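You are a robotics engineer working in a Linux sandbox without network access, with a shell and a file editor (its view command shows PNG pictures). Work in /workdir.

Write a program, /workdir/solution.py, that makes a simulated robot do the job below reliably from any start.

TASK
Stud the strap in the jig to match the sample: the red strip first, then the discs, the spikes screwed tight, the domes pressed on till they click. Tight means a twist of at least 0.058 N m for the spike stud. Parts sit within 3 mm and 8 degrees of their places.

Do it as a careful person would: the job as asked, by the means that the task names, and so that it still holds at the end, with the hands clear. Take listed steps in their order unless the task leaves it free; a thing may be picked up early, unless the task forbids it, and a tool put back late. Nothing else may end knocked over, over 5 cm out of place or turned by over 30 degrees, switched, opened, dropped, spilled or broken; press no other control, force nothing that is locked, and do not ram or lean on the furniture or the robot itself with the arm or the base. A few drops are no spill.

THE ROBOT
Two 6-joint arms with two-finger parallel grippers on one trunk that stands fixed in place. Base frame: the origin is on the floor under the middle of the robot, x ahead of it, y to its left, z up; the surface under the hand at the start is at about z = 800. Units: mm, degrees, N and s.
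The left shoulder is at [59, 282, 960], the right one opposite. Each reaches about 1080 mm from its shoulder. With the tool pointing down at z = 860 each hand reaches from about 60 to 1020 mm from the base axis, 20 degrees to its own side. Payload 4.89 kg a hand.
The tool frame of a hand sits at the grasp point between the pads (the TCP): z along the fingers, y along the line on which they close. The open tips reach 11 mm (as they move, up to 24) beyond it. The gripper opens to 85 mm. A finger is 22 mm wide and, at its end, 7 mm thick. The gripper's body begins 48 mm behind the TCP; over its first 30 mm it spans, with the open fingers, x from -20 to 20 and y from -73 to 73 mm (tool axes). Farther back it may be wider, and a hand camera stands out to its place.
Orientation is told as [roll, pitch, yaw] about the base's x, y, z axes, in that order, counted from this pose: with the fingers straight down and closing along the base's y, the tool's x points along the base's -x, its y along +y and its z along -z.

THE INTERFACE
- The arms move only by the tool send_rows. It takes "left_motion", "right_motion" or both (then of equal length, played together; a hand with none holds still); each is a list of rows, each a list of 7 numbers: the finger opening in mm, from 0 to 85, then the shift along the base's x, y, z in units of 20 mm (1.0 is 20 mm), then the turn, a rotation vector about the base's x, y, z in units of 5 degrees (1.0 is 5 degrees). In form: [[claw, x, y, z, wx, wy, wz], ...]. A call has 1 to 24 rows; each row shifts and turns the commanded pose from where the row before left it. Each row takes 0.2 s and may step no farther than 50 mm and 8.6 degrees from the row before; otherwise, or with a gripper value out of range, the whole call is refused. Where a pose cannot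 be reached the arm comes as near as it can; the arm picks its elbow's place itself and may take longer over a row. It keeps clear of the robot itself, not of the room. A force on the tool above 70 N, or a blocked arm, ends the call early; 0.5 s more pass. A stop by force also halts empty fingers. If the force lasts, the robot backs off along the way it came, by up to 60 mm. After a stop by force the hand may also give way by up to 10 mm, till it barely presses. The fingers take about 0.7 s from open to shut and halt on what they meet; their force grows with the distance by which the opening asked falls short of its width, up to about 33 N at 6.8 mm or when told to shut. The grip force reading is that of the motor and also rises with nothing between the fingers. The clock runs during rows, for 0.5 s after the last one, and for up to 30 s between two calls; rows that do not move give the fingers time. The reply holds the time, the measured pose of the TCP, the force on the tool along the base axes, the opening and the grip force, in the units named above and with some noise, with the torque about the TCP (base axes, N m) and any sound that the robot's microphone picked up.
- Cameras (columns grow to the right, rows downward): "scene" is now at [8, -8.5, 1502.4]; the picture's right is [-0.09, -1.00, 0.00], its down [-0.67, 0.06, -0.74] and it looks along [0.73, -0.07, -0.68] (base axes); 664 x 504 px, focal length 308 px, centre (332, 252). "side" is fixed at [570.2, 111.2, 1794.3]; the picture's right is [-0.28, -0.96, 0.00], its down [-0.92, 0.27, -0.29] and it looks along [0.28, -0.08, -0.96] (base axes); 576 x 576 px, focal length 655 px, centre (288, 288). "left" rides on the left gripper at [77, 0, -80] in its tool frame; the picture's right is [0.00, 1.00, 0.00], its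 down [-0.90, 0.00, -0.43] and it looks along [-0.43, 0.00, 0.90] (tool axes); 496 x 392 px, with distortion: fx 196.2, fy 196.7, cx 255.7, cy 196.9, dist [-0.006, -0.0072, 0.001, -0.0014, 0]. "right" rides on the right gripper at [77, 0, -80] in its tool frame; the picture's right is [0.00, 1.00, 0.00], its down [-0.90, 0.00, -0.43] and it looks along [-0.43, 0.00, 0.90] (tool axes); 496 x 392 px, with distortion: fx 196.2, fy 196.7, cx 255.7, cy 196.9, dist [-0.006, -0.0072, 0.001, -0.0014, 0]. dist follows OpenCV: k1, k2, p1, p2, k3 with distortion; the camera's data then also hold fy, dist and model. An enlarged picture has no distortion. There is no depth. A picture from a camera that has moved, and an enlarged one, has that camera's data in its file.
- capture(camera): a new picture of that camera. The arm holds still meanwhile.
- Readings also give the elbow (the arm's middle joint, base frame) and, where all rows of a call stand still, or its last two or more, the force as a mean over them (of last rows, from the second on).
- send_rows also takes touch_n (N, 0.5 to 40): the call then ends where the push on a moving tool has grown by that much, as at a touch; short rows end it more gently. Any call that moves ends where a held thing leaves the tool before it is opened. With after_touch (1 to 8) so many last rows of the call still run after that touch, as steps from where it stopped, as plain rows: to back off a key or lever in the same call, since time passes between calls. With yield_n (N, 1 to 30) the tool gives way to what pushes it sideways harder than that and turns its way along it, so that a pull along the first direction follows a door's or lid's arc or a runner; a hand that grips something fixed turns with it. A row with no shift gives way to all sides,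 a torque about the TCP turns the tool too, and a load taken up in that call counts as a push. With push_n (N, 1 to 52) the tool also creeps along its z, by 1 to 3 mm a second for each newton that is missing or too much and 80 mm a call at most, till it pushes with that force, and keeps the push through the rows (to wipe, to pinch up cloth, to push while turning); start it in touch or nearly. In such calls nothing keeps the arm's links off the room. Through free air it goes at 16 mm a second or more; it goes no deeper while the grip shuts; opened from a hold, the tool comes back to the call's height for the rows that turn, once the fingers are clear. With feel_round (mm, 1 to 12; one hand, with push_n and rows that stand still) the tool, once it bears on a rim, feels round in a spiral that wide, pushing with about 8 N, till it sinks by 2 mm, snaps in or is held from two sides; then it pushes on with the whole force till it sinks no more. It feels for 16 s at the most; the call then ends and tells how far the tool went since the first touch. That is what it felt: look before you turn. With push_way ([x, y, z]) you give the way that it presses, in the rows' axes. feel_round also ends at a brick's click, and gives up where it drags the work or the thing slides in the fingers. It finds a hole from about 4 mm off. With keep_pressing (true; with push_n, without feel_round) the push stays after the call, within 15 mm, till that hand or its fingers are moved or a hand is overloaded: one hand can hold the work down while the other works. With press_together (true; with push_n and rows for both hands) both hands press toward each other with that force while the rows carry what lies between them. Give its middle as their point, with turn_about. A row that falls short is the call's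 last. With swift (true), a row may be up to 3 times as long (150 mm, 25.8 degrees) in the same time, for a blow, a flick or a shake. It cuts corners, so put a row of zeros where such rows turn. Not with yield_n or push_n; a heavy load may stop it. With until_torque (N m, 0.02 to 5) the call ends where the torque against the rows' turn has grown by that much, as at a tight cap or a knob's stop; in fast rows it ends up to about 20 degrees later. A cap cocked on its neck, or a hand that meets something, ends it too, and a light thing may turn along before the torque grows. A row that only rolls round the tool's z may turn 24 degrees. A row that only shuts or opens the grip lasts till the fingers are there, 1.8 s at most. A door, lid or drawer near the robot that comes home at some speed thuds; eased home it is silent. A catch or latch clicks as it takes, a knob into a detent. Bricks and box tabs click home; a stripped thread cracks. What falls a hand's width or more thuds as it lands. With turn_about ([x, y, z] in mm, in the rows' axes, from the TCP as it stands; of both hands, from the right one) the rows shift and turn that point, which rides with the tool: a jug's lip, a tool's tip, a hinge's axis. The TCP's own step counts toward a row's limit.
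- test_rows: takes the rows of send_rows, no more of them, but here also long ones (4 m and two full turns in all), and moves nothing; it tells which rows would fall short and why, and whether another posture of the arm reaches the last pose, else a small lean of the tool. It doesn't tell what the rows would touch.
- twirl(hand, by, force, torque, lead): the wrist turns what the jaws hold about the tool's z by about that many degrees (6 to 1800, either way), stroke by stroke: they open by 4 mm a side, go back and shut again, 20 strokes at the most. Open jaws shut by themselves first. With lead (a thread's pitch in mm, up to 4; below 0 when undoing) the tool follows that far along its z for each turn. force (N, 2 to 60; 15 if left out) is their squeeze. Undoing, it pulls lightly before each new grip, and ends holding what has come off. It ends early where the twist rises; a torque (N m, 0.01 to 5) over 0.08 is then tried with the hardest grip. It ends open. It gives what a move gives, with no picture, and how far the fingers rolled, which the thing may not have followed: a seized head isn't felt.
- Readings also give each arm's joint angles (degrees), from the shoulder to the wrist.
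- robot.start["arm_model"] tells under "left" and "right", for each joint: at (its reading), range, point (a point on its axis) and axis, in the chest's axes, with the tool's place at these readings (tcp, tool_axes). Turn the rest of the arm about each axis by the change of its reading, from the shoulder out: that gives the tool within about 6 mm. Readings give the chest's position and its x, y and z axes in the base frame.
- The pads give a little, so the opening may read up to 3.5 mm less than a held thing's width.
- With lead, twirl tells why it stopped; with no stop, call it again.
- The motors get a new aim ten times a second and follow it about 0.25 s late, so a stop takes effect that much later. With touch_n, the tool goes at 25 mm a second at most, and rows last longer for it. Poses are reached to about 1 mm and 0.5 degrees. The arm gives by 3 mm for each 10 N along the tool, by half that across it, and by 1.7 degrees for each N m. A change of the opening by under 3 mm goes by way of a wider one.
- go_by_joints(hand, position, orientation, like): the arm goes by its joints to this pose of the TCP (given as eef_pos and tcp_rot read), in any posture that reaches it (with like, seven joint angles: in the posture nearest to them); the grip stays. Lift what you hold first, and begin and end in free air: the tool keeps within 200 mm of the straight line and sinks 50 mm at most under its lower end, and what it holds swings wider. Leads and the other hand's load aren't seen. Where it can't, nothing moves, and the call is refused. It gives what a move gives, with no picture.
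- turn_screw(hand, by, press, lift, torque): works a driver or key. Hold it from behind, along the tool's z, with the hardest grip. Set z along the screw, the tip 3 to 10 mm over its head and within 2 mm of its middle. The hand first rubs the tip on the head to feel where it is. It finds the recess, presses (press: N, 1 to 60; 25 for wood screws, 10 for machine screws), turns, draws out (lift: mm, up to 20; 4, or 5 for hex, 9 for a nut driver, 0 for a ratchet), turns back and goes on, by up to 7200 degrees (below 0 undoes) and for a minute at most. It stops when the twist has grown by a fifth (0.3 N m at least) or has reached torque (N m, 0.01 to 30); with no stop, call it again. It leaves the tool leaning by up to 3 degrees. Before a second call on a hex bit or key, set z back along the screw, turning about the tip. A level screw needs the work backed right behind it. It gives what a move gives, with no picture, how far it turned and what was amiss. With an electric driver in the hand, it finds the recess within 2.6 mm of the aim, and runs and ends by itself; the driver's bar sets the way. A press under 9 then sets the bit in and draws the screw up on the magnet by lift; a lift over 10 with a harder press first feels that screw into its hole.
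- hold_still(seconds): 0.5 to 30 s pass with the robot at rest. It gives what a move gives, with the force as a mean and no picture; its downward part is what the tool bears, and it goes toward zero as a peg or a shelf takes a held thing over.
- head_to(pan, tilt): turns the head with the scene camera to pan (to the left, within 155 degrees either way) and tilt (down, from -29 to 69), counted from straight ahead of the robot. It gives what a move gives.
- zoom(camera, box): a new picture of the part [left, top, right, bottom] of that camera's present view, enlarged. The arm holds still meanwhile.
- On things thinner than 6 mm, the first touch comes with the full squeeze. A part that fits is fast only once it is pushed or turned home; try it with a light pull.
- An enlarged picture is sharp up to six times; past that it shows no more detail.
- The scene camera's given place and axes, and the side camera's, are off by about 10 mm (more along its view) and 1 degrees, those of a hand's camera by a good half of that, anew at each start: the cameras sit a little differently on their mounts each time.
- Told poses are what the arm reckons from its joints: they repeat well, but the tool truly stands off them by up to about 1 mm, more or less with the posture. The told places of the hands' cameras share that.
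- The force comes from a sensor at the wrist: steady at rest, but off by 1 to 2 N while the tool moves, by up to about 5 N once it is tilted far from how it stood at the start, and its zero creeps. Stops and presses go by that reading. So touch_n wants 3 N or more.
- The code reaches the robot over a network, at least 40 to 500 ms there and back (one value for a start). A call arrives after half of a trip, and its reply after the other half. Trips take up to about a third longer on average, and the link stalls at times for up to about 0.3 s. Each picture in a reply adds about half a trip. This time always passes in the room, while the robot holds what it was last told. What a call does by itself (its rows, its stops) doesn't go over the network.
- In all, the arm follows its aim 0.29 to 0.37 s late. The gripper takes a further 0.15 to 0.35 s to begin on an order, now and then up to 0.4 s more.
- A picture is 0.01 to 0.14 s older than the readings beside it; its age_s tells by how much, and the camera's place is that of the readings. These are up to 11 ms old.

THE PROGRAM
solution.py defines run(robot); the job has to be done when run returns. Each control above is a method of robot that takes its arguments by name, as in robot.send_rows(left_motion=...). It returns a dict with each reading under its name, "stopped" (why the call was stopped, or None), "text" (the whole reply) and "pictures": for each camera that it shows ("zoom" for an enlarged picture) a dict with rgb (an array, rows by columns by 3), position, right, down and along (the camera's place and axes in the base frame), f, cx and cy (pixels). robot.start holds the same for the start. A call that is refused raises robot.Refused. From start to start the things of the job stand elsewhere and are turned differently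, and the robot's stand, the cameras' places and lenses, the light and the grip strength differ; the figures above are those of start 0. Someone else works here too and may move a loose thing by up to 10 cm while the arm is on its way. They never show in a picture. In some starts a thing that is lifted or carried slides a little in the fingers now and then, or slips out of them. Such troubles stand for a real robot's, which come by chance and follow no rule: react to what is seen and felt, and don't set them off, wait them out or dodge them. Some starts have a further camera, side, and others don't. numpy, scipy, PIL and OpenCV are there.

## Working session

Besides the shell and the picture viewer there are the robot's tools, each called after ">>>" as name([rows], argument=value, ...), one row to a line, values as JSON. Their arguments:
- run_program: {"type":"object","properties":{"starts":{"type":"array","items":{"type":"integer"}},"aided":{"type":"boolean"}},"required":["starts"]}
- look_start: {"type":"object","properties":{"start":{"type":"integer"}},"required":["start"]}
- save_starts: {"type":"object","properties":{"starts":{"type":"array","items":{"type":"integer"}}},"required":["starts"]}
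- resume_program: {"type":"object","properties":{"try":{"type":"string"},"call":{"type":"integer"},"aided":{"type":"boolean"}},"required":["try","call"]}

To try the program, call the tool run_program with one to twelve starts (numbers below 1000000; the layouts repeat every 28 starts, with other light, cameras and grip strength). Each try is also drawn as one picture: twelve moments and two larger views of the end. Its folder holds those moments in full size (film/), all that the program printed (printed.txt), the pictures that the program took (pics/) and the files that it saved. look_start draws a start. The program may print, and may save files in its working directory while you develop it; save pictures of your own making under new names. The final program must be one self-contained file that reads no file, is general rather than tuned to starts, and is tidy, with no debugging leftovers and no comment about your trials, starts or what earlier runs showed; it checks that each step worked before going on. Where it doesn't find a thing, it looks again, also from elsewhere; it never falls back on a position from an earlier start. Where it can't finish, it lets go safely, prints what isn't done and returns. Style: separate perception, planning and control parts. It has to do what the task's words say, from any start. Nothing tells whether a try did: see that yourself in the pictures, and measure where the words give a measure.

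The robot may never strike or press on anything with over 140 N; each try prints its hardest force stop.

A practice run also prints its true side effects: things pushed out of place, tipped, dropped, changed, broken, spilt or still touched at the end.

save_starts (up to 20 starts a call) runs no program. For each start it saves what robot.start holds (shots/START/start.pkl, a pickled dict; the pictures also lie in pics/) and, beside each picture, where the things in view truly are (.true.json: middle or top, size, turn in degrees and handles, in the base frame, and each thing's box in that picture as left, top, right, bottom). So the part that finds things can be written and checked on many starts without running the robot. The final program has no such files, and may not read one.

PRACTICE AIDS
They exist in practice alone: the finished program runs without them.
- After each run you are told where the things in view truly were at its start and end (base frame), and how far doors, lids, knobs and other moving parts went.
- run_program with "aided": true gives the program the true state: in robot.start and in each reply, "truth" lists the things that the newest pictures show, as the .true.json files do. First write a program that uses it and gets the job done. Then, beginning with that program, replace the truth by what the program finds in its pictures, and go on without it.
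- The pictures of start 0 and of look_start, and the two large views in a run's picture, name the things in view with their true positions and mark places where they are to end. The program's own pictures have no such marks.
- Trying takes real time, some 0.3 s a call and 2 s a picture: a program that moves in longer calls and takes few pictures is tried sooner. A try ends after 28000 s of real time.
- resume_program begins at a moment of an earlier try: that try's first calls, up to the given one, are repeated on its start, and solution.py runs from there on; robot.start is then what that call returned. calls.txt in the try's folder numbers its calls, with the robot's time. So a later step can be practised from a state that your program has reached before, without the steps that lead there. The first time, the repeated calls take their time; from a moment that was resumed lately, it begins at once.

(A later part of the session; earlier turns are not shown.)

```bash
cd /workdir; cat src/a_head.py src/b_shapes.py
```

```text
"""Stud the strap in the jig to match the sample.

Perception finds the parts by fitting their outlines to pictures of the hand
cameras, planning picks arm poses within reach, and control moves the hands.
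The job at the end of the file ties the three together and checks each step.
Units are mm, degrees and N, in the robot's base frame unless said otherwise.
"""
import itertools
from dataclasses import dataclass, field
from functools import cached_property, lru_cache

import cv2
import numpy as np
from scipy.optimize import least_squares
from scipy.spatial.transform import Rotation

X_AXIS, Y_AXIS, UP = np.eye(3)


class Setback(Exception):
    """A step did not work out; the message says how."""


# ---------------------------------------------------------------- geometry

def unit(vector):
    return np.asarray(vector, float) / np.linalg.norm(vector)


def flat(vector):
    """The horizontal part of a vector."""
    return np.array([vector[0], vector[1], 0.0])


def gap(a, b):
    """Horizontal distance between two points."""
    return float(np.hypot(a[0] - b[0], a[1] - b[1]))


def turn(axis, degrees):
    return Rotation.from_rotvec(unit(axis) * degrees, degrees=True).as_matrix()


def turn_by(rotation_vector):
    return Rotation.from_rotvec(rotation_vector, degrees=True).as_matrix()


def turn_between(start, end):
    """Rotation vector that takes one orientation to another."""
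    return Rotation.from_matrix(end @ start.T).as_rotvec(degrees=True)


def bearing(vector):
    return float(np.degrees(np.arctan2(vector[1], vector[0])))


def direction(heading, tilt=90.0):
    """Unit vector that is tilted from the vertical toward a heading."""
    h, t = np.radians([heading, tilt])
    return np.array([np.sin(t) * np.cos(h), np.sin(t) * np.sin(h), np.cos(t)])


def angle_between(a, b):
    return float(np.degrees(np.arccos(np.clip(unit(a) @ unit(b), -1, 1))))


def upright(heading=0.0, tilt=0.0):
    """Axes whose z is direction(heading, tilt)."""
    return turn(UP, heading) @ turn(Y_AXIS, tilt)


@dataclass(frozen=True, eq=False)
class Pose:
    """An origin and three axes (the columns)."""
    origin: np.ndarray
    axes: np.ndarray = field(default_factory=lambda: np.eye(3))

    @property
    def z(self):
        return self.axes[:, 2]

    @property
    def tilt(self):
        return angle_between(self.z, UP)

    def to_world(self, points):
        return np.asarray(points, float) @ self.axes.T + self.origin

    def to_local(self, points):
        return (np.asarray(points, float) - self.origin) @ self.axes

    def inverse(self):
        return Pose(-self.origin @ self.axes, self.axes.T)

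    def shifted(self, offset):
        return Pose(self.origin + offset, self.axes)

    def turned(self, rotation, pivot):
        return Pose(pivot + rotation @ (self.origin - pivot), rotation @ self.axes)

    def __matmul__(self, other):
        return Pose(self.to_world(other.origin), self.axes @ other.axes)


# ---------------------------------------------------------------- the things
# The board's frame lies on its face under the middle post: x along the strap, z up.

TABLE_HEIGHT = 800.0    # roughly; it is measured
PITCH = 34.0
POST_OFFSETS = [PITCH * k for k in range(-3, 4)]
BOARD_HALF = np.array([305.0, 118.0])
BOARD_THICKNESS = 8.7
STRAP_TOP = 4.0
REST_HEIGHT = 8.0       # of the rests that hold the strip and the discs ready
STRIP_REST = np.array([0.0, 80.0, REST_HEIGHT])
DISC_RESTS = [np.array([x, y, REST_HEIGHT]) for x in (200.0, 260.0) for y in (40.0, -35.0)]
SAMPLE = np.array([0.0, -90.0, 1.2])
STUD_AREA = np.array([-250.0, -30.0, 0.0])
THREAD_ENTRY = 1.0      # a spike sinks this far over its post before the thread takes
THREAD_PITCH = 0.7
TIGHT_TWIST = 0.058     # N m


def ring(radius, height, count=40):
    angles = np.arange(count) * 2 * np.pi / count
    return np.column_stack([radius * np.cos(angles), radius * np.sin(angles), np.full(count, height)])


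def box(xs, ys, zs):
    return np.array(list(itertools.product(xs, ys, zs)), float)


def block(x, y, length, width, height):
    return box((x - length / 2, x + length / 2), (y - width / 2, y + width / 2), (-BOARD_THICKNESS, height))


def lathed(profile):
    return np.vstack([ring(radius, height) for radius, height in profile])


@dataclass(frozen=True, eq=False)
class Shape:
    """A body that stands on its origin."""
    name: str
    hull: np.ndarray
    rims: tuple = ()    # round edges on flat faces: centre, radius, +1 on top or -1 underneath
    wall: float = 0.0   # height of the straight sides, by which it is gripped
    pieces: tuple = ()  # convex pieces whose outlines show in a picture, if not the whole hull

    @cached_property
    def height(self):
        return float(self.hull[:, 2].max())

    @cached_property
    def width(self):
        return float(np.ptp(self.hull[:, 1]))

    def middle(self, pose):
        return pose.origin + pose.z * self.height / 2

    def lowest(self, pose):
        return float(pose.to_world(self.hull)[:, 2].min())

    def resting(self, point, axes):
        """The pose with these axes whose middle is over a point of the ground."""
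        pose = Pose(point - axes[:, 2] * self.height / 2, axes)
        return pose.shifted(UP * (point[2] - self.lowest(pose)))


def posts(heights, offsets=(0.0,)):
    """Posts that stand in a row."""
    feet = [X_AXIS * offset for offset in offsets]
    pieces = tuple(foot + lathed([(2.0, 0.0), (2.0, h - 1.8), (1.05, h)]) for foot, h in zip(feet, heights))
    return Shape("post", np.vstack(pieces), tuple((foot + UP * h, 1.05, 1) for foot, h in zip(feet, heights)), 0.0, pieces)


BORE = ((np.zeros(3), 2.25, -1),)
DOME_CAP = [(7.1 * np.cos(a), 7.9 + 5.8 * np.sin(a)) for a in np.linspace(0, 1.5, 7)]
SPIKE = Shape("spike", lathed([(6.1, 0.0), (6.1, 10.0), (1.5, 24.4), (0.7, 26.0)]), BORE, 10.0)
DOME = Shape("dome", lathed([(7.1, 0.0)] + DOME_CAP), BORE, 8.0)
DISC = Shape("disc", lathed([(11.7, 0.0), (11.7, 3.0), (10.2, 4.0)]), ((UP * 4.0, 2.75, 1),), 3.0)
STRIP = Shape("strip", box((-120, 120), (-15, 15), (0, 3)),
              tuple((np.array([x, 0.0, 3.0]), 2.75, 1) for x in POST_OFFSETS), 3.0,
              (box((-120, 120), (-15, 15), [3]),))
STUDS = (SPIKE, DOME)
POST_TOP = {SPIKE: 16.0, DOME: 13.0}    # of the post that takes such a stud

# The ways in which a loose part can rest: its tilts, and how many headings to try for each.
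REST_POSES = {SPIKE: ((0, 1), (8, 8), (90, 28), (107, 28)), DOME: ((0, 1), (90, 16), (180, 1)), DISC: ((0, 1),)}

# What is fixed on the board: jig, clamps, rests and the sample's card, strap and strip.
FIXTURES = ([block(0, 0, *(2 * BOARD_HALF), 0.0), block(0, 0, 312, 56, STRAP_TOP)]
            + [block(x, 0, 26, 24, 10.0) for x in (-144, 144)]
            + [block(x, 0, 15, 56, 6.0) for x in (-149, 149)]
            + [block(x, STRIP_REST[1], 7, 25, REST_HEIGHT) for x in (-85, 85)]
            + [ring(7.0, 0.0) + rest for rest in DISC_RESTS]
            + [block(0, -80, 300, 66, SAMPLE[2]), block(*SAMPLE[:2], 280, 42, 5.2), block(*SAMPLE[:2], 240, 30, 8.2)])
# Room that is left to the tools which stand beyond the board's far end.
TOOL_CORNER = [block(470, 0, 280, 400, 70.0), block(530, 0, 160, 400, 125.0)]

# How things look from above: patches (x, y, length, width, colour), the later over the earlier.
DARK, WOOD, RED, WHITE = (60, 56, 54), (180, 140, 98), (180, 70, 65), (230, 228, 220)
BOARD_PLAN = [(0, 0, 660, 286, DARK), (0, 0, *(2 * BOARD_HALF), WOOD), (0, 0, 290, 42, DARK), (0, -80, 300, 66, WHITE),
              (*SAMPLE[:2], 280, 42, DARK), (*SAMPLE[:2], 240, 30, RED), (*STRIP_REST[:2], 240, 30, RED)]
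STRIP_PLAN = [(0, 0, 264, 54, WOOD), (0, 0, 240, 30, RED)]
HUES = {"red": 0.0, "brass": 48.0, "teal": 180.0}


@dataclass(eq=False)
class Part:
    """A thing where it was last seen, and how clearly it was seen there."""
    shape: Shape
    pose: Pose
    score: float = 1.0
    colour: str = ""

    @property
    def middle(self):
        return self.shape.middle(self.pose)

    @property
    def hull(self):
        return self.pose.to_world(self.shape.hull)


@dataclass(eq=False)
class Seat(Part):
    """Where a part is to end, and how far the post stands out there before it does."""
    stub: float = 0.0
    filled: bool = False


# ---------------------------------------------------------------- the hand's shape

TOOL_DOWN = np.diag([-1.0, 1.0, -1.0])
PAD_HALF_WIDTH = 11.0
WIDE_OPEN = 85.0


def tool_axes(heading, lean=0.0):
    """The camera looks along the heading; a positive lean points the fingers that way too."""
    return upright(heading, -lean) @ TOOL_DOWN


def fingertip(opening):
    """How far the fingertips reach beyond the TCP."""
    return float(np.sqrt(57.0 ** 2 - (opening / 2 - 5.5) ** 2) - 32.7)


def finger_boxes(opening):
    """Ranges of x, y and z in the tool frame: pad, finger and linkage on either side."""
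    half, tip = opening / 2, fingertip(opening)
    one_side = [((-11, 11), (half, half + 7.5), (tip - 38, tip)),
                ((-11, 11), (half + 7.5, half + 15), (tip - 38, tip - 14)),
                ((-20, 20), (half + 3, half + 33), (-78, tip - 36))]
    return one_side + [(xs, (-ys[1], -ys[0]), zs) for xs, ys, zs in one_side]


BODY_BOXES = [((-20, 20), (-50, 50), (-78, -48)),        # palm
              ((-38, 38), (-38, 38), (-200, -78)),       # motor and flange
              ((-58, -36), (-20, 20), (-130, -82)),      # box on its back
              ((62, 100), (-16, 16), (-112, -74)),       # camera
              ((-50, 50), (-50, 50), (-300, -200))]      # wrist
```

```bash
cd /workdir; cat src/c_percep.py
```

```text
# ---------------------------------------------------------------- perception

class Picture:
    """A picture without distortion, and where its camera was."""

    def __init__(self, data, mount_error=Pose(np.zeros(3)), height_error=0.0):
        self.rgb = np.ascontiguousarray(data["rgb"][..., :3])
        self.focal = float(data["f"])
        self.centre = np.array([data["cx"], data["cy"]]) - 0.5
        axes = Rotation.from_matrix(np.column_stack([data["right"], data["down"], data["along"]]))
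        self.told = Pose(np.array(data["position"], float) - UP * height_error, axes.as_matrix())
        self.camera = self.told @ mount_error
        self._edge_fields = {}

    def project(self, points):
        local = self.camera.to_local(points)
        return local[..., :2] / np.maximum(local[..., 2:], 1.0) * self.focal + self.centre

    def rays(self, pixels):
        slopes = (pixels - self.centre) / self.focal
        rays = np.concatenate([slopes, np.ones_like(slopes[..., :1])], -1) @ self.camera.axes.T
        return rays / np.linalg.norm(rays, axis=-1, keepdims=True)

    def scale(self, point):
        """Pixels for each mm at a point."""
        return self.focal / max(self.camera.to_local(point)[2], 1.0)

    def contains(self, pixels, margin=0):
        size = np.array(self.rgb.shape[1::-1])
        return np.all((pixels >= margin) & (pixels <= size - 1 - margin), axis=-1)

    def sample(self, pixels, image=None):
        pixels = np.asarray(pixels, np.float32)
        return cv2.remap(self.smooth if image is None else image, pixels[..., 0], pixels[..., 1],
                         cv2.INTER_LINEAR, borderMode=cv2.BORDER_REPLICATE)

    @cached_property
    def smooth(self):
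        return cv2.GaussianBlur(self.rgb.astype(np.float32), (0, 0), 0.8)

    def edge_field(self, spread=0.0):
        """Crisp edges as complex numbers: twice their normal's angle, nearly whatever their contrast."""
        spread = round(spread * 2) / 2
        if spread not in self._edge_fields:
            if spread:
                sharp = self.edge_field()
                blurred = cv2.GaussianBlur(np.dstack([sharp.real, sharp.imag]), (0, 0), spread)
                edges = (blurred[..., 0] + 1j * blurred[..., 1]) * np.hypot(1.0, spread / 1.5)
            else:
                gradient = cv2.Scharr(self.smooth, -1, 1, 0) / 32 + 1j * cv2.Scharr(self.smooth, -1, 0, 1) / 32
                energy = (np.abs(gradient) ** 2).sum(-1)
                edges = (gradient ** 2).sum(-1) / (energy + 2 * cv2.GaussianBlur(energy, (0, 0), 3.5) + 0.3)
            self._edge_fields[spread] = edges.astype(np.complex64)
        return self._edge_fields[spread]


def resample_loop(points, pixels, step):
    """Evenly spaced points of a closed curve, with their normals in the picture."""
    points, pixels = np.vstack([points, points[:1]]), np.vstack([pixels, pixels[:1]])
    sides = np.diff(pixels, axis=0)
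    lengths = np.hypot(*sides.T) + 1e-9
    ends = np.cumsum(lengths)
    count = max(int(ends[-1] / step), 6)
    along = (np.arange(count) + 0.5) * ends[-1] / count
    side = np.searchsorted(ends, along)
    back = ((ends[side] - along) / lengths[side])[:, None]
    return points[side + 1] * (1 - back) + points[side] * back, sides[side, ::-1] * [1, -1] / lengths[side, None]


def outline(shape, pose, picture, step):
    """Points on the edges that a shape shows in a picture (about step mm apart), and their normals."""
    step *= picture.scale(pose.origin)
    loops = []
    for piece in shape.pieces or (shape.hull,):
        points = pose.to_world(piece)
        pixels = picture.project(points)
        order = cv2.convexHull(pixels.astype(np.float32), returnPoints=False)[:, 0]
        loops.append(resample_loop(points[order], pixels[order], step))
    sight = unit(pose.to_local(picture.camera.origin))
    for centre, radius, side in shape.rims:
        if side * sight[2] > 0.3:
            rim = pose.to_world(centre + ring(radius, 0.0, 24))
            loops.append(resample_loop(rim, picture.project(rim), step / 2))
    return tuple(np.vstack(part) for part in zip(*loops))


def edge_weights(normals):
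    """What an edge field is multiplied with to tell how well it agrees with these normals."""
    return ((normals[:, 0] - 1j * normals[:, 1]) ** 2).astype(np.complex64)


def agreement(shape, pose, pictures):
    """For each picture, how much of the outline lies on edges: about 0 by chance, 0.5 at best."""
    scores = []
    for picture in pictures:
        points, normals = outline(shape, pose, picture, 0.7)
        pixels = picture.project(points)
        keep = picture.contains(pixels, 2)
        if keep.sum() < 0.25 * len(keep):
            scores.append(0.0)
            continue
        columns, rows = np.rint(pixels[keep]).astype(int).T
        scores.append(float((picture.edge_field(0.5)[rows, columns] * edge_weights(normals[keep])).real.mean()))
    return np.array(scores)


def agreement_map(shape, pose, pictures, shifts, spread):
    """The mean agreement for many small shifts of one pose, tolerant by spread mm."""
    total = np.zeros(len(shifts))
    middle = shape.middle(pose)
    for picture in pictures:
        points, normals = outline(shape, pose, picture, 2.2 * spread)
        edges = picture.edge_field(spread * picture.scale(middle))
        offsets = np.rint(picture.project(points) - picture.project(middle)).astype(np.int32)
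        centres = np.rint(picture.project(middle + shifts)).astype(np.int32)
        columns, rows = (centres[:, None, k] + offsets[:, k] for k in (0, 1))
        inside = (columns >= 0) & (columns < edges.shape[1]) & (rows >= 0) & (rows < edges.shape[0])
        values = edges.take(rows * edges.shape[1] + columns, mode="clip") * inside
        total += (values @ edge_weights(normals)).real / max(len(points), 1)
    return total / len(pictures)


def nearest_edges(picture, pixels, normals, reach):
    """How far along each normal the nearest clear edge lies (pixels), and how clear it is."""
    steps = np.arange(-np.ceil(reach) - 1.5, np.ceil(reach) + 1.6, 0.5)
    line = pixels[:, None] + steps[None, :, None] * normals[:, None]
    tangents = (normals[:, ::-1] * [1, -1])[:, None]
    profile = sum(picture.sample(line + k * tangents) for k in (-1.2, 0.0, 1.2)) / 3
    slope = np.linalg.norm(profile[:, 2:] - profile[:, :-2], axis=-1)
    before, here, after, offsets = slope[:, :-2], slope[:, 1:-1], slope[:, 2:], steps[2:-2]
    merit = np.sqrt(here) * ((here >= before) & (here > after)) * np.exp(-(offsets / reach) ** 2)
    best = np.arange(len(pixels)), merit.argmax(1)
    fraction = (before[best] - after[best]) / np.minimum(2 * (before[best] + after[best] - 2 * here[best]), -1e-6)
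    clarity = (merit[best] > 0) * here[best] / (here[best] + 3.0)
    return offsets[best[1]] + 0.5 * np.clip(fraction, -0.5, 0.5), clarity


def fit_outline(shape, pose, pictures, freedom, reaches=(1.2, 0.9, 0.7, 0.5, 0.4, 0.3)):
    """Move a pose until its outline lies on the pictures' edges.

    freedom tells how far it may well be off: three shifts (mm) and three turns (degrees).
    """
    stiffness = np.diag(1.0 / np.maximum(freedom, 1e-3) ** 2)
    moved = np.zeros(6)
    for reach in reaches:
        pivot = shape.middle(pose)
        normal_matrix, pull = stiffness.copy(), -stiffness @ moved
        for picture in pictures:
            scale = picture.scale(pivot)
            points, normals = outline(shape, pose, picture, max(0.5, 1.5 / scale))
            pixels = picture.project(points)
            offsets, clarity = nearest_edges(picture, pixels, normals, max(reach * scale, 1.5))
            clarity = clarity * picture.contains(pixels, 4)
            by_shift = np.column_stack([((picture.project(points + 0.1 * axis) - pixels) * normals).sum(1)
                                        for axis in np.eye(3)]) / (0.1 * scale)
            slopes = np.hstack([by_shift, np.radians(np.cross(points - pivot, by_shift))])
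            offsets = offsets / scale
            weights = clarity / (1 + (offsets / (0.5 * reach)) ** 2) / 0.3 ** 2
            normal_matrix += slopes.T @ (slopes * weights[:, None])
            pull += slopes.T @ (weights * offsets)
        step = np.linalg.solve(normal_matrix, pull)
        moved += step
        pose = pose.turned(turn_by(step[3:]), pivot).shifted(step[:3])
    return pose


def grid(half, step, heights=(0.0,)):
    """Shifts that cover a square."""
    line = np.arange(-half, half + 1e-6, step)
    return np.array(list(itertools.product(line, line, heights)))


def rest_axes(shape):
    return [upright(360.0 * k / count, tilt) for tilt, count in REST_POSES[shape] for k in range(count)]


def refine_part(shape, pose, pictures):
    pose = fit_outline(shape, pose, pictures, (2, 2, 1, 8, 8, 15), (1.6, 1.3, 1.0, 0.8, 0.6, 0.5, 0.4, 0.3))
    return Part(shape, pose, float(agreement(shape, pose, pictures).mean()))


def apart(sightings, distance):
    """The best sightings, no two of them closer than the distance."""
    kept = []
    for sighting in sorted(sightings, key=lambda s: -s.score):
        if all(gap(sighting.middle, other.middle) > distance for other in kept):
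            kept.append(sighting)
    return kept


def search_parts(shapes, pictures, centre, half, ground, most):
    """Parts that rest in a square, likeliest first; ground gives the height under points."""
    tiles = int(np.ceil(half / 24))
    reach = half / tiles
    guesses = []
    for offset in grid(half - reach, 2 * reach):
        places = centre + offset + grid(reach, 1.0)
        places[:, 2] = ground(places)
        anchor = np.append((centre + offset)[:2], places[:, 2].mean())
        for shape in shapes:
            for axes in rest_axes(shape):
                pose = shape.resting(anchor, axes)
                scores = agreement_map(shape, pose, pictures, places - anchor, 0.7)
                for _ in range(2):
                    best = scores.argmax()
                    guesses.append(Part(shape, pose.shifted(places[best] - anchor), scores[best]))
                    scores[np.linalg.norm(places - places[best], axis=1) < 10] = -1
    refined = []
    for spot in apart(guesses, 9)[:most]:
        for shape in shapes:
            rivals = [g for g in guesses if g.shape is shape and gap(g.middle, spot.middle) <= 9]
            rivals.sort(key=lambda g: -g.score)
            refined += [refine_part(shape, rival.pose, pictures) for rival in rivals[:3]]
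    return apart(refined, 10)


def find_near(shape, pose, pictures, half, freedom, yaws=(0.0,), heights=(0.0,)):
    """The shape where it is found within a square around a pose."""
    spread = max(half / 12, 0.4)
    shifts, best = grid(half, spread, heights), (-np.inf, pose)
    for yaw in yaws:
        turned = pose.turned(turn(UP, yaw), pose.origin)
        scores = agreement_map(shape, turned, pictures, shifts, spread)
        if scores.max() > best[0]:
            best = scores.max(), turned.shifted(shifts[scores.argmax()])
    pose = fit_outline(shape, best[1], pictures, freedom, np.geomspace(3 * spread, 0.3, 7))
    return Part(shape, pose, float(agreement(shape, pose, pictures).mean()))


def find_in_hand(shape, pose, picture):
    """A held part near a pose; both the pose and the camera's are given in the tool frame."""
    shifts, best = np.outer(np.arange(-10, 10.1, 0.4), X_AXIS), (-np.inf, pose)
    for tilt in np.arange(-20.0, 20.1, 1.0 if shape is STRIP else 5.0):
        turned = pose.turned(turn(Y_AXIS, tilt), pose.to_world(UP * shape.wall / 2))
        scores = agreement_map(shape, turned, [picture], shifts, 0.5) - 0.003 * (abs(tilt) + np.abs(shifts[:, 0]))
        if scores.max() > best[0]:
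            best = scores.max(), turned.shifted(shifts[scores.argmax()])
    pose = fit_outline(shape, best[1], [picture], (1.0, 0.7, 0.05, 1.0, 2.0, 1.0))
    return Part(shape, pose, float(agreement(shape, pose, [picture])[0]))


def colour_at(points, pictures):
    """The name of the commonest colour at some points."""
    colours = np.vstack([picture.sample(picture.project(points)[None])[0] for picture in pictures])
    hue, saturation, _ = cv2.cvtColor(colours[None] / 255, cv2.COLOR_RGB2HSV)[0].T
    distances = np.abs((hue[:, None] - list(HUES.values()) + 180) % 360 - 180)
    return list(HUES)[np.bincount(distances.argmin(1), saturation, len(HUES)).argmax()]


def disc_colour(pose, pictures):
    return colour_at(pose.to_world(ring(8.6, DISC.height)), pictures)


def read_post(foot, pictures):
    """The parts that the sample has at one post, from its strip upward."""
    pictures = [picture for picture in pictures if picture.contains(picture.project(foot.origin), 14 * picture.scale(foot.origin))]
    if not pictures:
        raise Setback("the sample was not wholly in view")
    colour, parts = disc_colour(foot, pictures), []
    if colour != "red":
        parts.append(Part(DISC, foot, colour=colour))
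        foot = foot.shifted(UP * DISC.height)
    studs = [find_near(shape, foot, pictures, 4, (1, 1, 1, 1, 1, 1)) for shape in STUDS]
    return parts + [max(studs, key=lambda stud: stud.score)]


def plan_view(picture, centre, half, cell):
    """A picture redrawn as seen from above on a level square, and which cells it covers."""
    line = np.arange(-half, half + 1e-6, cell)
    places = centre + np.dstack([*np.meshgrid(line, line), np.zeros((len(line),) * 2)])
    pixels = picture.project(places)
    blur = max(0.4 * cell * picture.scale(centre), 0.4)
    view = picture.sample(pixels, cv2.GaussianBlur(picture.rgb.astype(np.float32), (0, 0), blur))
    return view, picture.contains(pixels), places


def match_plan(patches, picture, centre, half, cell, headings, ignore=None):
    """Where a plan of coloured patches lies on the level of the centre: its pose and how well it fits."""
    size = np.array(patches[0][2:4])
    view, covered, places = plan_view(picture, centre, half + np.hypot(*size) / 2, cell)
    if ignore is not None:
        covered &= ~ignore(places)
    view[~covered] = np.median(view[covered], axis=0)
    line = np.arange(-np.hypot(*size) // (2 * cell) + 1, np.hypot(*size) // (2 * cell)) * cell
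    best = (-1.0, None)
    for heading in headings:
        local = np.dstack(np.meshgrid(line, line)) @ upright(heading)[:2, :2]
        plan, inside = np.zeros((len(line), len(line), 3), np.float32), (np.abs(local) <= size / 2).all(-1)
        for x, y, length, width, colour in patches:
            plan[(np.abs(local - (x, y)) <= (length / 2, width / 2)).all(-1)] = colour
        scores = np.nan_to_num(cv2.matchTemplate(view, plan, cv2.TM_CCOEFF_NORMED, mask=inside.astype(np.float32)), posinf=0)
        _, score, _, (column, row) = cv2.minMaxLoc(scores)
        if score > best[0]:
            best = score, Pose(places[row + len(line) // 2, column + len(line) // 2], upright(heading))
    return best[1], best[0]


def sight_posts(picture, strap):
    """The bare posts that a picture shows near the strap's pose: their middles on the strap, and their pixels."""
    lengths = [top - STRAP_TOP for top in POST_TOP.values()]
    row, sight = posts([np.mean(lengths)] * len(POST_OFFSETS), POST_OFFSETS), picture.rays(np.array(picture.rgb.shape[1::-1]) / 2)
    guesses = [find_near(row, strap.shifted(sight * depth), [picture], 14, (3, 3, 3, 0.05, 0.5, 1), (-1.5, 0, 1.5))
               for depth in range(-15, 16, 5)]
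    strap, sightings = max(guesses, key=lambda guess: guess.score).pose, []
    for offset in POST_OFFSETS:
        foot = strap @ Pose(X_AXIS * offset)
        if picture.contains(picture.project(foot.origin + UP * 5), 7 * picture.scale(foot.origin)):
            seen = max((find_near(posts([length]), foot, [picture], 2.4, (1, 1, 0.01, 0.01, 0.01, 0.01)) for length in lengths),
                       key=lambda post: post.score)
            if seen.score > 0.25:
                sightings.append((picture, np.array([offset, 0.0, seen.shape.height / 2]), picture.project(seen.middle)))
    return sightings


def fit_mount(sightings, strap):
    """How the camera sits off its told place, where on its level the strap is, and by how far each sighting misses."""
    doubts = np.array([5, 5, 8, 0.6, 0.6, 0.6, 20, 20, 3])

    def misses(values):
        error = Pose(values[:3], turn_by(values[3:6]))
        moved = Pose(strap.origin + flat(values[6:8]), upright(bearing(strap.axes[:, 0]) + values[8]))
        offsets = []
        for picture, middle, pixel in sightings:
            picture.camera = picture.told @ error
            offsets.append((picture.project(moved.to_world(middle)) - pixel) / picture.scale(moved.to_world(middle)))
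        return error, moved, np.reshape(offsets, (-1, 2))

    best = least_squares(lambda values: np.append(misses(values)[2] / 0.15, values / doubts), np.zeros(9),
                         loss="soft_l1", x_scale=doubts)
    error, moved, offsets = misses(best.x)
    return error, moved, np.linalg.norm(offsets, axis=1)


def track_posts(pictures, strap):
    """Sightings of the posts by a camera that sits off its told place; each picture helps to read the next."""
    error, sightings = Pose(np.zeros(3)), []
    for picture in pictures:
        picture.camera = picture.told @ error
        sightings += sight_posts(picture, strap)
        error, strap, misses = fit_mount(sightings, strap)
    sightings = [sighting for sighting, miss in zip(sightings, misses) if miss < 0.6]
    if len(sightings) < 2 * len(pictures) or len({id(sighting[0]) for sighting in sightings}) < len(pictures) - 1:
        raise Setback("too few posts were made out to calibrate a camera by")
    return sightings, strap
```

```bash
cd /workdir; cat src/d_plan.py
```

```text
# ---------------------------------------------------------------- planning

ROLL_LIMIT = 168.0      # of the last joint, a little inside its range
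REACH_MARGIN = 3.0
STEEPEST_LEAN = 60.0
STANDS_UP_FROM = 14.0   # a stud let go at this tilt rocks upright
APPROACH_ROOM = 10.0    # the fingers open this much wider than a part to take it
RELEASE_ROOM = 7.0      # and this much to let it go
EVERY_HEADING = np.arange(0.0, 360.0, 15.0)


class Arm:
    """Closed-form inverse kinematics of one arm, elbow and wrist up."""

    def __init__(self, start, side):
        model = start["arm_model"][side]
        points, axes = np.array(model["point"]), np.array(model["axis"])
        in_plane = points - np.outer(points @ axes[1], axes[1])
        self.side = side
        self.base = np.array(start["chest position"]) + points[0]
        self.sense = float(np.sign(axes[0][2]))
        self.upper_arm = np.linalg.norm(in_plane[3] - in_plane[1])
        self.forearm = np.linalg.norm(in_plane[4] - in_plane[3])
        self.side_step = (points[5] - points[0]) @ axes[1]
        self.wrist_link = np.linalg.norm(np.cross(points[6] - points[5], axes[6]))
        self.hand_length = abs((np.array(model["tcp"]) - points[5]) @ axes[6])

    def _wrist(self, tool):
        """The end of the forearm from the shoulder (out, up), and the direction of the link after it."""
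        centre = tool.origin - self.hand_length * tool.z - self.base
        swing = np.arctan2(centre[1], centre[0]) - np.arcsin(self.side_step / max(np.hypot(*centre[:2]), 200.0))
        out = np.array([np.cos(swing), np.sin(swing), 0.0])
        x, y, z = tool.z
        link = unit([-z * out[0], -z * out[1], x * out[0] + y * out[1]])
        end = centre - self.wrist_link * link
        return np.array([end @ out, end[2]]), link

    def slack(self, tool):
        """How much farther the arm could stretch."""
        return float(self.upper_arm + self.forearm - np.linalg.norm(self._wrist(tool)[0]))

    def roll(self, tool):
        """The last joint's angle, counted in the sense that tightens a screw."""
        link = self._wrist(tool)[1] @ tool.axes
        return float(np.degrees(np.arctan2(link[1], -link[0])))

    def with_roll(self, tool, roll):
        return Pose(tool.origin, tool.axes @ turn(UP, roll - self.roll(tool)))

    def wrist_height(self, tool):
        return float(self.base[2] + self._wrist(tool)[0][1])

    def reaches(self, tool):
        return self.slack(tool) >= REACH_MARGIN and abs(self.roll(tool)) <= ROLL_LIMIT

    def stretched(self, tool, most=45.0, pivot=24.0):
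        """The pose leant outward, about a point of its axis, as little as brings it within reach, or None."""
        axis, pivot = np.cross(flat(tool.origin - self.base), UP), tool.to_world(UP * pivot)
        for lean in np.arange(0.0, most + 0.1, 0.5):
            leant = tool.turned(turn(axis, lean), pivot)
            if self.slack(leant) >= REACH_MARGIN:
                return leant
        return None

    def outward(self, point):
        return bearing(point - self.base)


def box_surface(ranges, step):
    lines = [np.linspace(low, high, int(np.ceil((high - low) / step)) + 1) for low, high in ranges]
    points = box(*lines)
    return points[((points == points.min(0)) | (points == points.max(0))).any(1)]


@lru_cache(maxsize=None)
def hand_surface(opening):
    """Points all over the hand, in the tool frame."""
    fingers = [box_surface(ranges, 4.0 if ranges[0][1] < 15 else 8.0) for ranges in finger_boxes(opening)]
    return np.vstack(fingers + [box_surface(ranges, 10.0 if ranges[2][0] > -250 else 25.0) for ranges in BODY_BOXES])


class Terrain:
    """A map of how high things stand on and around the board."""
    HALF = np.array([640, 440])

    def __init__(self, board, parts=(), margin=0):
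        self.board = board
        self.heights = np.full(2 * self.HALF[::-1], -BOARD_THICKNESS, np.float32)
        hulls = FIXTURES + TOOL_CORNER + [board.to_local(part.hull) for part in parts]
        for hull in sorted(hulls, key=lambda points: points[:, 2].max()):
            corners = cv2.convexHull(np.rint(hull[:, :2] + self.HALF).astype(np.int32))
            cv2.fillConvexPoly(self.heights, corners, float(hull[:, 2].max()))
        if margin:
            self.heights = cv2.dilate(self.heights, cv2.getStructuringElement(cv2.MORPH_ELLIPSE, (2 * margin + 1,) * 2))

    def _cells(self, points):
        cells = np.rint(self.board.to_local(points)[..., :2] + self.HALF).astype(int).clip(0, 2 * self.HALF - 1)
        return cells[..., 1], cells[..., 0]

    def height(self, points):
        return self.board.origin[2] + self.heights[self._cells(points)]

    @cached_property
    def _open_radii(self):
        return cv2.distanceTransform((np.abs(self.heights) < 0.5).astype(np.uint8), cv2.DIST_L2, 5)

    def open_radius(self, points):
        """How far the board's face is bare around points."""
        return self._open_radii[self._cells(points)]

    def clearance(self, tool, opening, load=None):
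        """How far the hand could sink. Beside the board its bulk keeps high, as anything may stand there."""
        local = hand_surface(round(opening))
        if load is not None:
            local = np.vstack([local, load])
        points = tool.to_world(local)
        heights = self.height(points)
        beside = heights < self.board.origin[2] - BOARD_THICKNESS + 0.1
        behind = np.maximum(-local[:, 2] - 10.0, 0.0)
        return float((points[:, 2] - heights - np.where(beside, 0.35 * behind, np.minimum(0.1 * behind, 4.0))).min())


def waypoints(arm, start, goal):
    """Poses from start to goal, one for each row, along which the last joint turns evenly."""
    first, last = arm.roll(start), float(np.clip(arm.roll(goal), -ROLL_LIMIT, ROLL_LIMIT))
    swing = unit(np.cross(start.z, goal.z) + 1e-9 * X_AXIS) * angle_between(start.z, goal.z)
    count = max(int(np.ceil(np.linalg.norm(goal.origin - start.origin) / 42.0)), 1)
    while True:
        poses = [start]
        for share in np.arange(1, count + 1) / count:
            pose = Pose(start.origin + share * (goal.origin - start.origin), turn_by(share * swing) @ start.axes)
            poses.append(arm.with_roll(arm.stretched(pose) or pose, first + share * (last - first)))
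        steps = list(zip(poses, poses[1:]))
        excess = max(max(np.linalg.norm(turn_between(a.axes, b.axes)) / 8.3, np.linalg.norm(b.origin - a.origin) / 48.0)
                     for a, b in steps)
        if excess <= 1.0 or count > 200:
            return poses[1:]
        count = max(int(count * excess), count + 1)


def route(arm, terrain, start, goal, opening, load=None, margin=6.0):
    """The corners of a way to the goal that passes over everything in between."""
    between = [start] + waypoints(arm, start, goal)
    halves = [Pose((a.origin + b.origin) / 2, a.axes) for a, b in zip(between, between[1:])]
    lacking = [(margin - terrain.clearance(pose, opening, load), pose.origin[2]) for pose in between + halves]
    if max(lacking)[0] <= 0:
        return [goal]
    level = max(lack + z for lack, z in lacking)
    corners = [pose.shifted(UP * (level - pose.origin[2])) for pose in (start, goal) if level > pose.origin[2] + 1.0]
    return corners + [goal]


@dataclass(frozen=True, eq=False)
class Grip:
    """Where a part sits between the pads: its pose in the tool frame."""
    shape: Shape
    pose: Pose

    @classmethod
    def closing_on(cls, part, tool):
        """What becomes of a part when the pads centre and square it."""
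        local = tool.inverse() @ part.pose
        if abs(local.z[1]) > 0.7:
            axes, level = turn(UP, -90 * np.sign(local.z[1])) @ turn(Y_AXIS, 90) @ turn(X_AXIS, 180), part.shape.height / 2
        else:
            axes, level = turn(Y_AXIS, np.degrees(np.arctan2(local.z[0], local.z[2]))), part.shape.wall / 2
        return cls(part.shape, Pose(local.to_world(UP * level) * [1, 0, 1] - axes[:, 2] * level, axes))

    def aligned_with(self, seen):
        """The same grip, with the part turned about its own z as a picture shows it."""
        yaw = bearing(self.pose.axes.T @ seen.axes[:, 0])
        return Grip(self.shape, self.pose @ Pose(np.zeros(3), turn(UP, yaw)))

    @property
    def width(self):
        return self.shape.height if abs(self.pose.z[1]) > 0.7 else self.shape.width

    @cached_property
    def surface(self):
        points = box_surface(((-120, 120), (-15, 15), (0, 3)), 4.0) if self.shape is STRIP else self.shape.hull
        return self.pose.to_world(points)

    @property
    def hold(self):
        """How deep the line of contact lies inside the pads, on average and up to 3 mm."""
        line = self.pose.to_world(np.outer(np.linspace(0, self.shape.wall, 9), UP))
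        inside = np.minimum(PAD_HALF_WIDTH - np.abs(line[:, 0]), fingertip(self.width) - line[:, 2])
        return float(inside.clip(0, 3).mean())

    def tool_for(self, foot, heading, tilt=0.0):
        """The tool pose that puts the part's foot there, tilted away from the heading."""
        return Pose(foot, upright(heading, -tilt)) @ self.pose.inverse()

    def fall(self, tilt=0.0):
        """How far the part is above the fingertips when it is tilted so."""
        tool = self.tool_for(np.zeros(3), 0.0, tilt)
        return self.shape.lowest(tool @ self.pose) - lowest_corner(tool, self.width)

    def tool_on(self, spot, heading, tilt=0.0):
        """The tool pose at which the part, or the fingertips under it, meet the ground at a spot."""
        foot = self.shape.resting(spot, upright(heading, -tilt)).origin
        return self.tool_for(foot + UP * max(self.fall(tilt), 0.0), heading, tilt)


def lowest_corner(tool, opening):
    return float(tool.origin[2] + tool.z[2] * fingertip(opening) - PAD_HALF_WIDTH * abs(tool.axes[2, 0]))


@dataclass(eq=False)
class Pick:
    """A way to take hold of a part."""
    arm: Arm
    tool: Pose
    grip: Grip
    cost: float


@dataclass(eq=False)
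class Move:
    """A pick and a putting down: on the seat or, for a new grip, on a spot of the board."""
    pick: Pick
    heading: float
    cost: float
    seat: Seat = None
    spot: np.ndarray = None
    tilt: float = 0.0


def cheapest(options):
    return min(filter(None, options), key=lambda option: option.cost, default=None)


class Planner:
    """Finds the next move for a part among the things that stand around it."""

    def __init__(self, arms, board, part, standing, whim=0.0):
        """A whim adds up to that much to each pose's cost by chance, so that other ways get their turn."""
        self.arms, self.board, self.part, self.whim = arms, board, part, whim
        others = [other for other in standing if other is not part]
        self.terrain = Terrain(board, others, margin=1)
        self.roomy = Terrain(board, others, margin=5)

    def direct_move(self, arms, seats):
        """The cheapest move of these arms straight to one of the seats, or None."""
        return cheapest(self._to_seats(arms, self.part, seats) if self.part.pose.tilt < 30 else [])

    def preparing_move(self, arms, seats):
        """Their cheapest move to a spot from where the part is easier to seat, or None."""
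        if self.part.pose.tilt < 30:
            return cheapest(self._relaying(arms, seats))
        return cheapest(self._standing_up(arms) or self._laying_out(arms))

    @cached_property
    def free_spots(self):
        """Open places on the board, the near and roomy ones first."""
        places = self.board.to_world(box(np.arange(-285, 286, 15), np.arange(-90, 91, 15), [0.0]))
        return sorted(places[self.terrain.open_radius(places) > 16.0], key=self._detour)

    def _detour(self, spot):
        return gap(spot, self.part.middle) + 12 * max(28.0 - float(self.terrain.open_radius(spot)), 0.0)

    def setting_down(self, pick, spot, headings=EVERY_HEADING, tilt=0.0):
        """The cheapest move that puts a part on a spot, or None."""
        moves = []
        for heading in headings:
            cost = self._room(pick.arm, pick.grip.tool_on(spot, heading, tilt), pick.grip.width + RELEASE_ROOM)
            if cost is not None:
                moves.append(Move(pick, heading, pick.cost + cost + self._detour(spot) / 100, None, spot, tilt))
        return cheapest(moves)

    def _room(self, arm, tool, opening):
        """A cost for a tool pose, or None if it is out of reach or too close to something."""
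        if not arm.reaches(tool) or arm.wrist_height(tool) < self.board.origin[2] + 125:
            return None
        if self.terrain.clearance(tool, opening) < -0.6:
            return None
        crowded = self.roomy.clearance(tool, opening + 4) < -1.5
        strained = max(20.0 - arm.slack(tool), 0.0) / 20 + abs(arm.roll(tool)) / 100 + abs(tool.origin[1] - arm.base[1]) / 300
        return 3.0 * crowded + strained + self.whim * np.random.random()

    def _grasp(self, part, heading, lean, tilt, along):
        """The tool pose that holds a part best, if it is to be let go at that tilt."""
        shape, axes, lying = part.shape, tool_axes(heading, lean), part.pose.tilt > 30
        level = shape.lowest(part.pose) + (0.5 if lying else 1.5 if shape in STUDS else -2.0 - min(abs(lean), 20.0) / 14)
        width = Grip.closing_on(part, Pose(part.middle, axes)).width
        waist = part.pose.to_world(UP * (shape.wall if width == shape.width else shape.height) / 2)
        tool = Pose(waist - axes[:, 2] * fingertip(width), axes)
        tool = tool.shifted(UP * (level - lowest_corner(tool, width)))
        way = direction(heading)

        def merit(offset):
            grip = Grip.closing_on(part, tool.shifted(offset))
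            return grip.hold - 0.2 * max(grip.fall(tilt) - 2.0, 0.0) - 0.03 * abs(offset @ way)

        best = (-np.inf, None)
        for hoped, shift in sorted(((merit(way * shift), shift) for shift in np.arange(-10, 10.1, 1.25)), reverse=True):
            if hoped <= best[0]:
                break
            lift = max(0.4 - self.terrain.clearance(tool.shifted(way * (shift + along)), width + APPROACH_ROOM), 0.0)
            best = max(best, (merit(way * shift + UP * lift), tuple(way * shift + UP * lift)))
        tool = tool.shifted(best[1])
        return tool.shifted(way * along), Grip.closing_on(part, tool).hold

    def _pick(self, arm, part, headings, lean, tilt=0.0, along=0.0):
        """The cheapest pick with one of these headings, or None."""
        picks = []
        for heading in headings:
            rough = Pose(part.middle + direction(heading) * along + UP * 15, tool_axes(heading, lean))
            if arm.slack(rough) < -25 or abs(arm.roll(rough)) > ROLL_LIMIT + 5:
                continue
            tool, hold = self._grasp(part, heading, lean, tilt, along)
            grip = Grip.closing_on(part, tool)
            cost = self._room(arm, tool, grip.width + APPROACH_ROOM)
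            if cost is not None and hold > 0.8:
                standing = part.pose.tilt < 30
                askew = standing * abs(np.degrees(part.pose.z @ direction(heading)))
                aside = standing * abs(grip.pose.origin[0]) * (2.0 if part.shape is SPIKE and not lean else 0.1)
                picks.append(Pick(arm, tool, grip, cost + 2 * (3.0 - hold) + askew / 2 + aside + abs(lean) / 5))
        return cheapest(picks)

    def _upright_picks(self, arm, part):
        """Picks of an upright part, with ever more lean."""
        if part.shape is STRIP:
            headings = bearing(part.pose.axes[:, 0]) + np.array([0.0, 180.0])
            choices = [([heading], lean, along) for lean in (0, 10, -10, 20, -20, -30, -40)
                       for along in (0, -25, 25, -50, 50) for heading in headings]
        else:
            ahead = arm.outward(part.middle)
            choices = [(EVERY_HEADING + bearing(self.board.axes[:, 0]), 0, 0)]
            choices += [(ahead + np.arange(-75, 76, 15), lean, 0) for lean in (5, 10, 15, 20, 25)]
            choices += [(ahead + np.array([-140, -120, 120, 140]), lean, 0) for lean in (-30, -40)]
        return filter(None, (self._pick(arm, part, headings, lean, along=along) for headings, lean, along in choices))

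    def _to_seats(self, arms, part, seats):
        moves = []
        for arm in arms:
            for pick in itertools.islice(self._upright_picks(arm, part), 1 if part.shape is SPIKE else None):
                if moves and pick.tool.tilt < 180 - 5 * cheapest(moves).cost:
                    break
                moves += filter(None, [self._seating(pick, seat) for seat in seats])
        return moves

    def _seating(self, pick, seat):
        """The cheapest move that puts a part on its seat, or None."""
        arm, grip, foot = pick.arm, pick.grip, seat.pose.origin
        if grip.shape is SPIKE:
            tool = screwing_pose(arm, foot)
            centred = abs(grip.pose.origin[0]) < 1.0 and grip.pose.tilt > 170 and pick.tool.tilt > 179
            cost = pick.cost + abs(foot[1] - arm.base[1]) / 300
            return Move(pick, arm.outward(foot), cost + 2 * (180 - tool.tilt), seat) if tool and centred else None
        moves = []
        for heading in bearing(seat.pose.axes[:, 0]) + (np.array([0.0, 180.0]) if grip.shape is STRIP else EVERY_HEADING):
            tool = grip.tool_for(foot + UP * (max(grip.fall(), 0.0) + 1.0), heading)
            cost = self._room(arm, tool, grip.width + RELEASE_ROOM)
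            swung = grip.shape is STRIP and tool.axes[:, 0] @ pick.tool.axes[:, 0] < 0
            if cost is not None and arm.stretched(tool.shifted(UP * 14), most=1.0):
                moves.append(Move(pick, heading, pick.cost + cost + 20 * swung, seat))
        return cheapest(moves)

    def _relaying(self, arms, seats):
        """Moves to a spot from where a hand can take the part straight to a seat."""
        shape = self.part.shape
        picks = [pick for arm in arms for pick in itertools.islice(self._upright_picks(arm, self.part), 3)]
        takers = [arm for arm in self.arms
                  if shape is not SPIKE or any(screwing_pose(arm, seat.pose.origin) for seat in seats)]
        spots = [spot for spot in self.free_spots if any(within_easy_reach(arm, spot) for arm in takers)]
        spots.sort(key=lambda spot: self._detour(spot) + gap(spot, seats[0].pose.origin) / 2)
        for pick in sorted(picks, key=lambda pick: pick.cost) if shape is not STRIP else ():
            for spot in spots:
                move = self.setting_down(pick, spot)
                if move and self._to_seats(self.arms, Part(shape, Pose(spot)), seats):
                    return [move]
        return []

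    def _tipping_pick(self, arm, part, tilt):
        """A pick from over the tip of a lying stud that lets it be brought to this tilt, or None."""
        lean = max(part.pose.tilt - tilt - STEEPEST_LEAN, 0.0)
        headings = [bearing(-part.pose.z)] if part.pose.tilt < 165 else EVERY_HEADING
        return self._pick(arm, part, headings, lean, tilt) if lean <= 36 else None

    def _standing_up(self, arms):
        moves = []
        for pick in filter(None, (self._tipping_pick(arm, self.part, STANDS_UP_FROM) for arm in arms)):
            spots = (spot for spot in self.free_spots if within_easy_reach(pick.arm, spot))
            options = filter(None, (self.setting_down(pick, spot, tilt=STANDS_UP_FROM) for spot in spots))
            moves += itertools.islice(options, 12)
        return moves

    def _laying_out(self, arms):
        """Moves that put a stud on its side where, and pointing so that, it can be stood up."""
        shape, moves = self.part.shape, []
        for arm in arms:
            for pick, tilt in itertools.islice(self._lying_picks(arm), 1):
                for spot in self.free_spots:
                    headings = [heading for heading in EVERY_HEADING[::2]
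                                if self._tipping_pick(arm, Part(shape, shape.resting(spot, upright(heading, -tilt))), STANDS_UP_FROM)]
                    move = self.setting_down(pick, spot, headings, tilt)
                    if move:
                        moves.append(move)
                        break
        return moves

    def _lying_picks(self, arm):
        """Picks of a stud that is not upright, each with the tilt at which to lay it down."""
        part, tip = self.part, bearing(self.part.pose.z)
        if part.pose.tilt > 120:
            groups = [[(self._tipping_pick(arm, part, 90.0), 90.0)]]
        else:
            groups = ([(self._pick(arm, part, [tip + around], sign * lean, tilt), tilt)
                       for around, tilt in ((180, 88.0), (0, -88.0), (90, 88.0), (-90, 88.0))
                       for sign in ((1, -1) if lean else (1,))] for lean in (0, 10, 20, 30))
        for group in groups:
            yield from sorted((option for option in group if option[0]),
                              key=lambda option: option[0].cost + 5 * (option[0].grip.width != part.shape.width))


def within_easy_reach(arm, spot):
    return arm.slack(Pose(spot + UP * 26, TOOL_DOWN)) > 12


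def viewing_pose(arm, point, height):
    """The tool over a point, leant toward it as far as the reach demands, or None."""
    return arm.stretched(Pose(point + UP * height, tool_axes(arm.outward(point))), pivot=height)


def screwing_pose(arm, foot):
    """The tool over a spike on its post, as near to upright as the reach allows, or None."""
    return arm.stretched(Pose(foot + UP * 31, tool_axes(arm.outward(foot))), most=2.5)
```

```bash
cd /workdir; cat src/e_control.py
```

```text
# ---------------------------------------------------------------- control

MAX_ROWS = 24
ROLL_STEP = 23.0
STROKE = 165.0          # the hand screws from minus this to plus this
SNUG_TWIST = 0.04       # N m
AIMED_TWIST = 0.10      # N m; well over what counts as tight, as the reading is noisy


class Link:
    """The robot, and its latest readings."""

    def __init__(self, robot):
        self.robot = robot
        self.readings = robot.start
        self.heard = ""

    def call(self, control, **arguments):
        try:
            return getattr(self.robot, control)(**arguments)
        except self.robot.Refused as refusal:
            raise Setback(f"{control} was refused: {refusal}") from refusal

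    def send(self, side, rows, **options):
        """Play rows on one arm; tells whether they were stopped early."""
        for first in range(0, len(rows), MAX_ROWS):
            motion = [[float(value) for value in row] for row in rows[first:first + MAX_ROWS]]
            self.readings = self.call("send_rows", **{side + "_motion": motion}, **options)
            self.heard += str(self.readings.get("heard") or "")
            if self.readings["stopped"]:
                return True
        return False

    def look_around(self, pan, tilt):
        self.readings = self.call("head_to", pan=pan, tilt=tilt)
        return Picture(self.call("capture", camera="scene")["pictures"]["scene"])


class Hand:
    """One arm with its gripper and camera."""

    def __init__(self, link, side):
        self.link, self.side = link, side
        self.arm = Arm(link.robot.start, side)
        self.claw = min(self.opening, WIDE_OPEN)
        self.grip = None
        self.height_error = 0.0
        self.view = link.robot.start["pictures"][side]
        self.mount = self.pose.inverse() @ Picture(self.view).camera
        self.mount_error = Pose(np.zeros(3))

    def _read(self, name):
        return np.array(self.link.readings[f"{self.side}_{name}"], float)

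    @property
    def pose(self):
        axes = Rotation.from_euler("xyz", self._read("tcp_rot"), degrees=True).as_matrix() @ TOOL_DOWN
        return Pose(self._read("eef_pos") - UP * self.height_error, axes)

    @property
    def opening(self):
        return float(self._read("grip_width"))

    @property
    def holding(self):
        return self.grip is not None and -3.0 < self.opening - self.grip.width < 2.0

    @property
    def held(self):
        """The pose of the part in the hand."""
        return self.pose @ self.grip.pose

    @property
    def twist(self):
        """The torque that resists tightening."""
        return float(-self._read("ft_torque") @ self.pose.z)

    def _row(self, shift=(0, 0, 0), rotation=(0, 0, 0)):
        return [self.claw, *np.divide(shift, 20.0), *np.divide(rotation, 5.0)]

    def _send(self, rows, **options):
        return self.link.send(self.side, rows, **options)

    def move(self, *corners):
        """Go through free air, pausing at each corner."""
        rows, here = [], self.pose
        for corner in corners:
            for pose in waypoints(self.arm, here, corner):
                rows.append(self._row(pose.origin - here.origin, turn_between(here.axes, pose.axes)))
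                here = pose
            rows.append(self._row())
        if self._send(rows):
            raise Setback(f"the {self.side} hand was stopped on its way")
        if np.linalg.norm(self.pose.origin - here.origin) > 8.0:
            raise Setback(f"the {self.side} hand did not arrive")

    def settle(self, goal):
        """Take out what is left of a move's error, in the arm's smallest steps."""
        for _ in range(4):
            shift, rotation = goal.origin - self.pose.origin, turn_between(self.pose.axes, goal.axes)
            if np.abs(shift[:2]).max() <= 0.6 and abs(shift[2]) <= 0.8 and np.abs(rotation).max() <= 0.4:
                return
            self._send([self._row(np.clip(np.rint(shift), -9, 9), np.clip(np.rint(rotation * 2) / 2, -3, 3)), self._row()])

    def rise(self, distance):
        count = int(np.ceil(abs(distance) / 5.0))
        self._send([self._row(UP * distance / count)] * count)

    def feel(self, distance, step=1.2, force=3.5):
        """Go up, or down for a distance below zero, until something is felt; tells whether it was."""
        count = int(np.ceil(abs(distance) / step))
        return self._send([self._row(UP * distance / count)] * count + [self._row()], touch_n=force)

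    def lower_to(self, goal, beyond=0.0):
        """Go down to a pose, the last of the way slowly; tells whether something was felt."""
        near = goal.shifted(UP * 4.0)
        shift, rotation = near.origin - self.pose.origin, turn_between(self.pose.axes, near.axes)
        count = int(np.ceil(np.linalg.norm(shift) / 4.0))
        if shift[2] < -2.0 and self._send([self._row(shift / count, rotation / count)] * count + [self._row()], touch_n=4.0):
            return True
        self.settle(near)
        return self.feel(goal.origin[2] - beyond - self.pose.origin[2])

    def press(self, force):
        self._send([self._row()] * 6, push_n=force, push_way=[0.0, 0.0, -1.0])

    def tug(self):
        """Pull lightly at what is held; tells whether it is fast."""
        level = self.pose.origin[2]
        self.rise(1.0)
        fast = self.feel(5.0, step=0.8, force=3.0)
        if fast:
            self._send([self._row(UP * (level - self.pose.origin[2]))])
        return fast

    def set_claw(self, opening):
        self.claw = opening
        self._send([self._row()])

    def let_go(self):
        """Open a little and draw the fingers off upward."""
        self.set_claw(min(max(self.opening, self.grip.width if self.grip else 0.0) + RELEASE_ROOM, WIDE_OPEN))
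        self.grip = None
        self.rise(10.0)

    def roll(self, degrees, step=ROLL_STEP, rest=0, **options):
        """Turn about the fingers' own axis; tells whether that was stopped early."""
        count = max(int(np.ceil(abs(degrees) / step)), 1)
        return self._send([self._row(rotation=self.pose.z * degrees / count)] * count + [self._row()] * rest, **options)

    def roll_to(self, angle, **options):
        return self.roll(angle - self.arm.roll(self.pose), **options)

    def stroke(self):
        """One turn of the wrist with a light grip; tells whether the spike has become snug."""
        self.set_claw(SPIKE.width - 4.5)
        return self.roll_to(STROKE, until_torque=SNUG_TWIST)

    def go_back(self, tool):
        """Let the spike go and take the wrist back for the next stroke."""
        self.set_claw(SPIKE.width + RELEASE_ROOM)
        self.roll_to(-STROKE)
        self.settle(self.arm.with_roll(tool, self.arm.roll(self.pose)))

    def mean_twist(self):
        twists = []
        for _ in range(3):
            self._send([self._row()] * 2)
            twists.append(self.twist)
        return float(np.mean(twists))

    def tighten(self):
        """Turn slowly with the hardest grip; gives the twist that was reached."""
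        idle = self.mean_twist()
        self.set_claw(0.0)
        twist = self.twist - idle
        for _ in range(4):
            self.roll(66.0, step=3.0, until_torque=max(AIMED_TWIST - twist, 0.03))
            twist = self.mean_twist() - idle
            if not SNUG_TWIST / 2 < twist < AIMED_TWIST - 0.015:
                break
        return twist

    def look(self, point, width):
        """An enlarged picture of about that width around a point."""
        x, y, depth = (self.pose @ self.mount @ self.mount_error).to_local(point)
        size, focal = np.array(self.view["rgb"].shape[1::-1]), self.view["f"]
        half = (size / 2 - 1) * np.clip(focal * width / max(depth, 1.0) / size[0], 1 / 6, 1.0)
        centre = np.array([self.view["cx"], self.view["cy"]]) + np.array([x, y]) * focal / max(depth, 1.0)
        centre = np.clip(centre, half, size - half)
        reply = self.link.call("zoom", camera=self.side, box=[float(edge) for edge in (*(centre - half), *(centre + half))])
        return Picture(reply["pictures"]["zoom"], self.mount_error, self.height_error)

    def look_at_load(self, expected):
        """The held part as the camera shows it, in the tool frame."""
        shape = self.grip.shape
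        picture = self.look(self.pose.to_world(shape.middle(self.grip.pose)), 200 if shape is STRIP else 50)
        picture.camera = self.pose.inverse() @ picture.camera
        return find_in_hand(shape, expected, picture)
```

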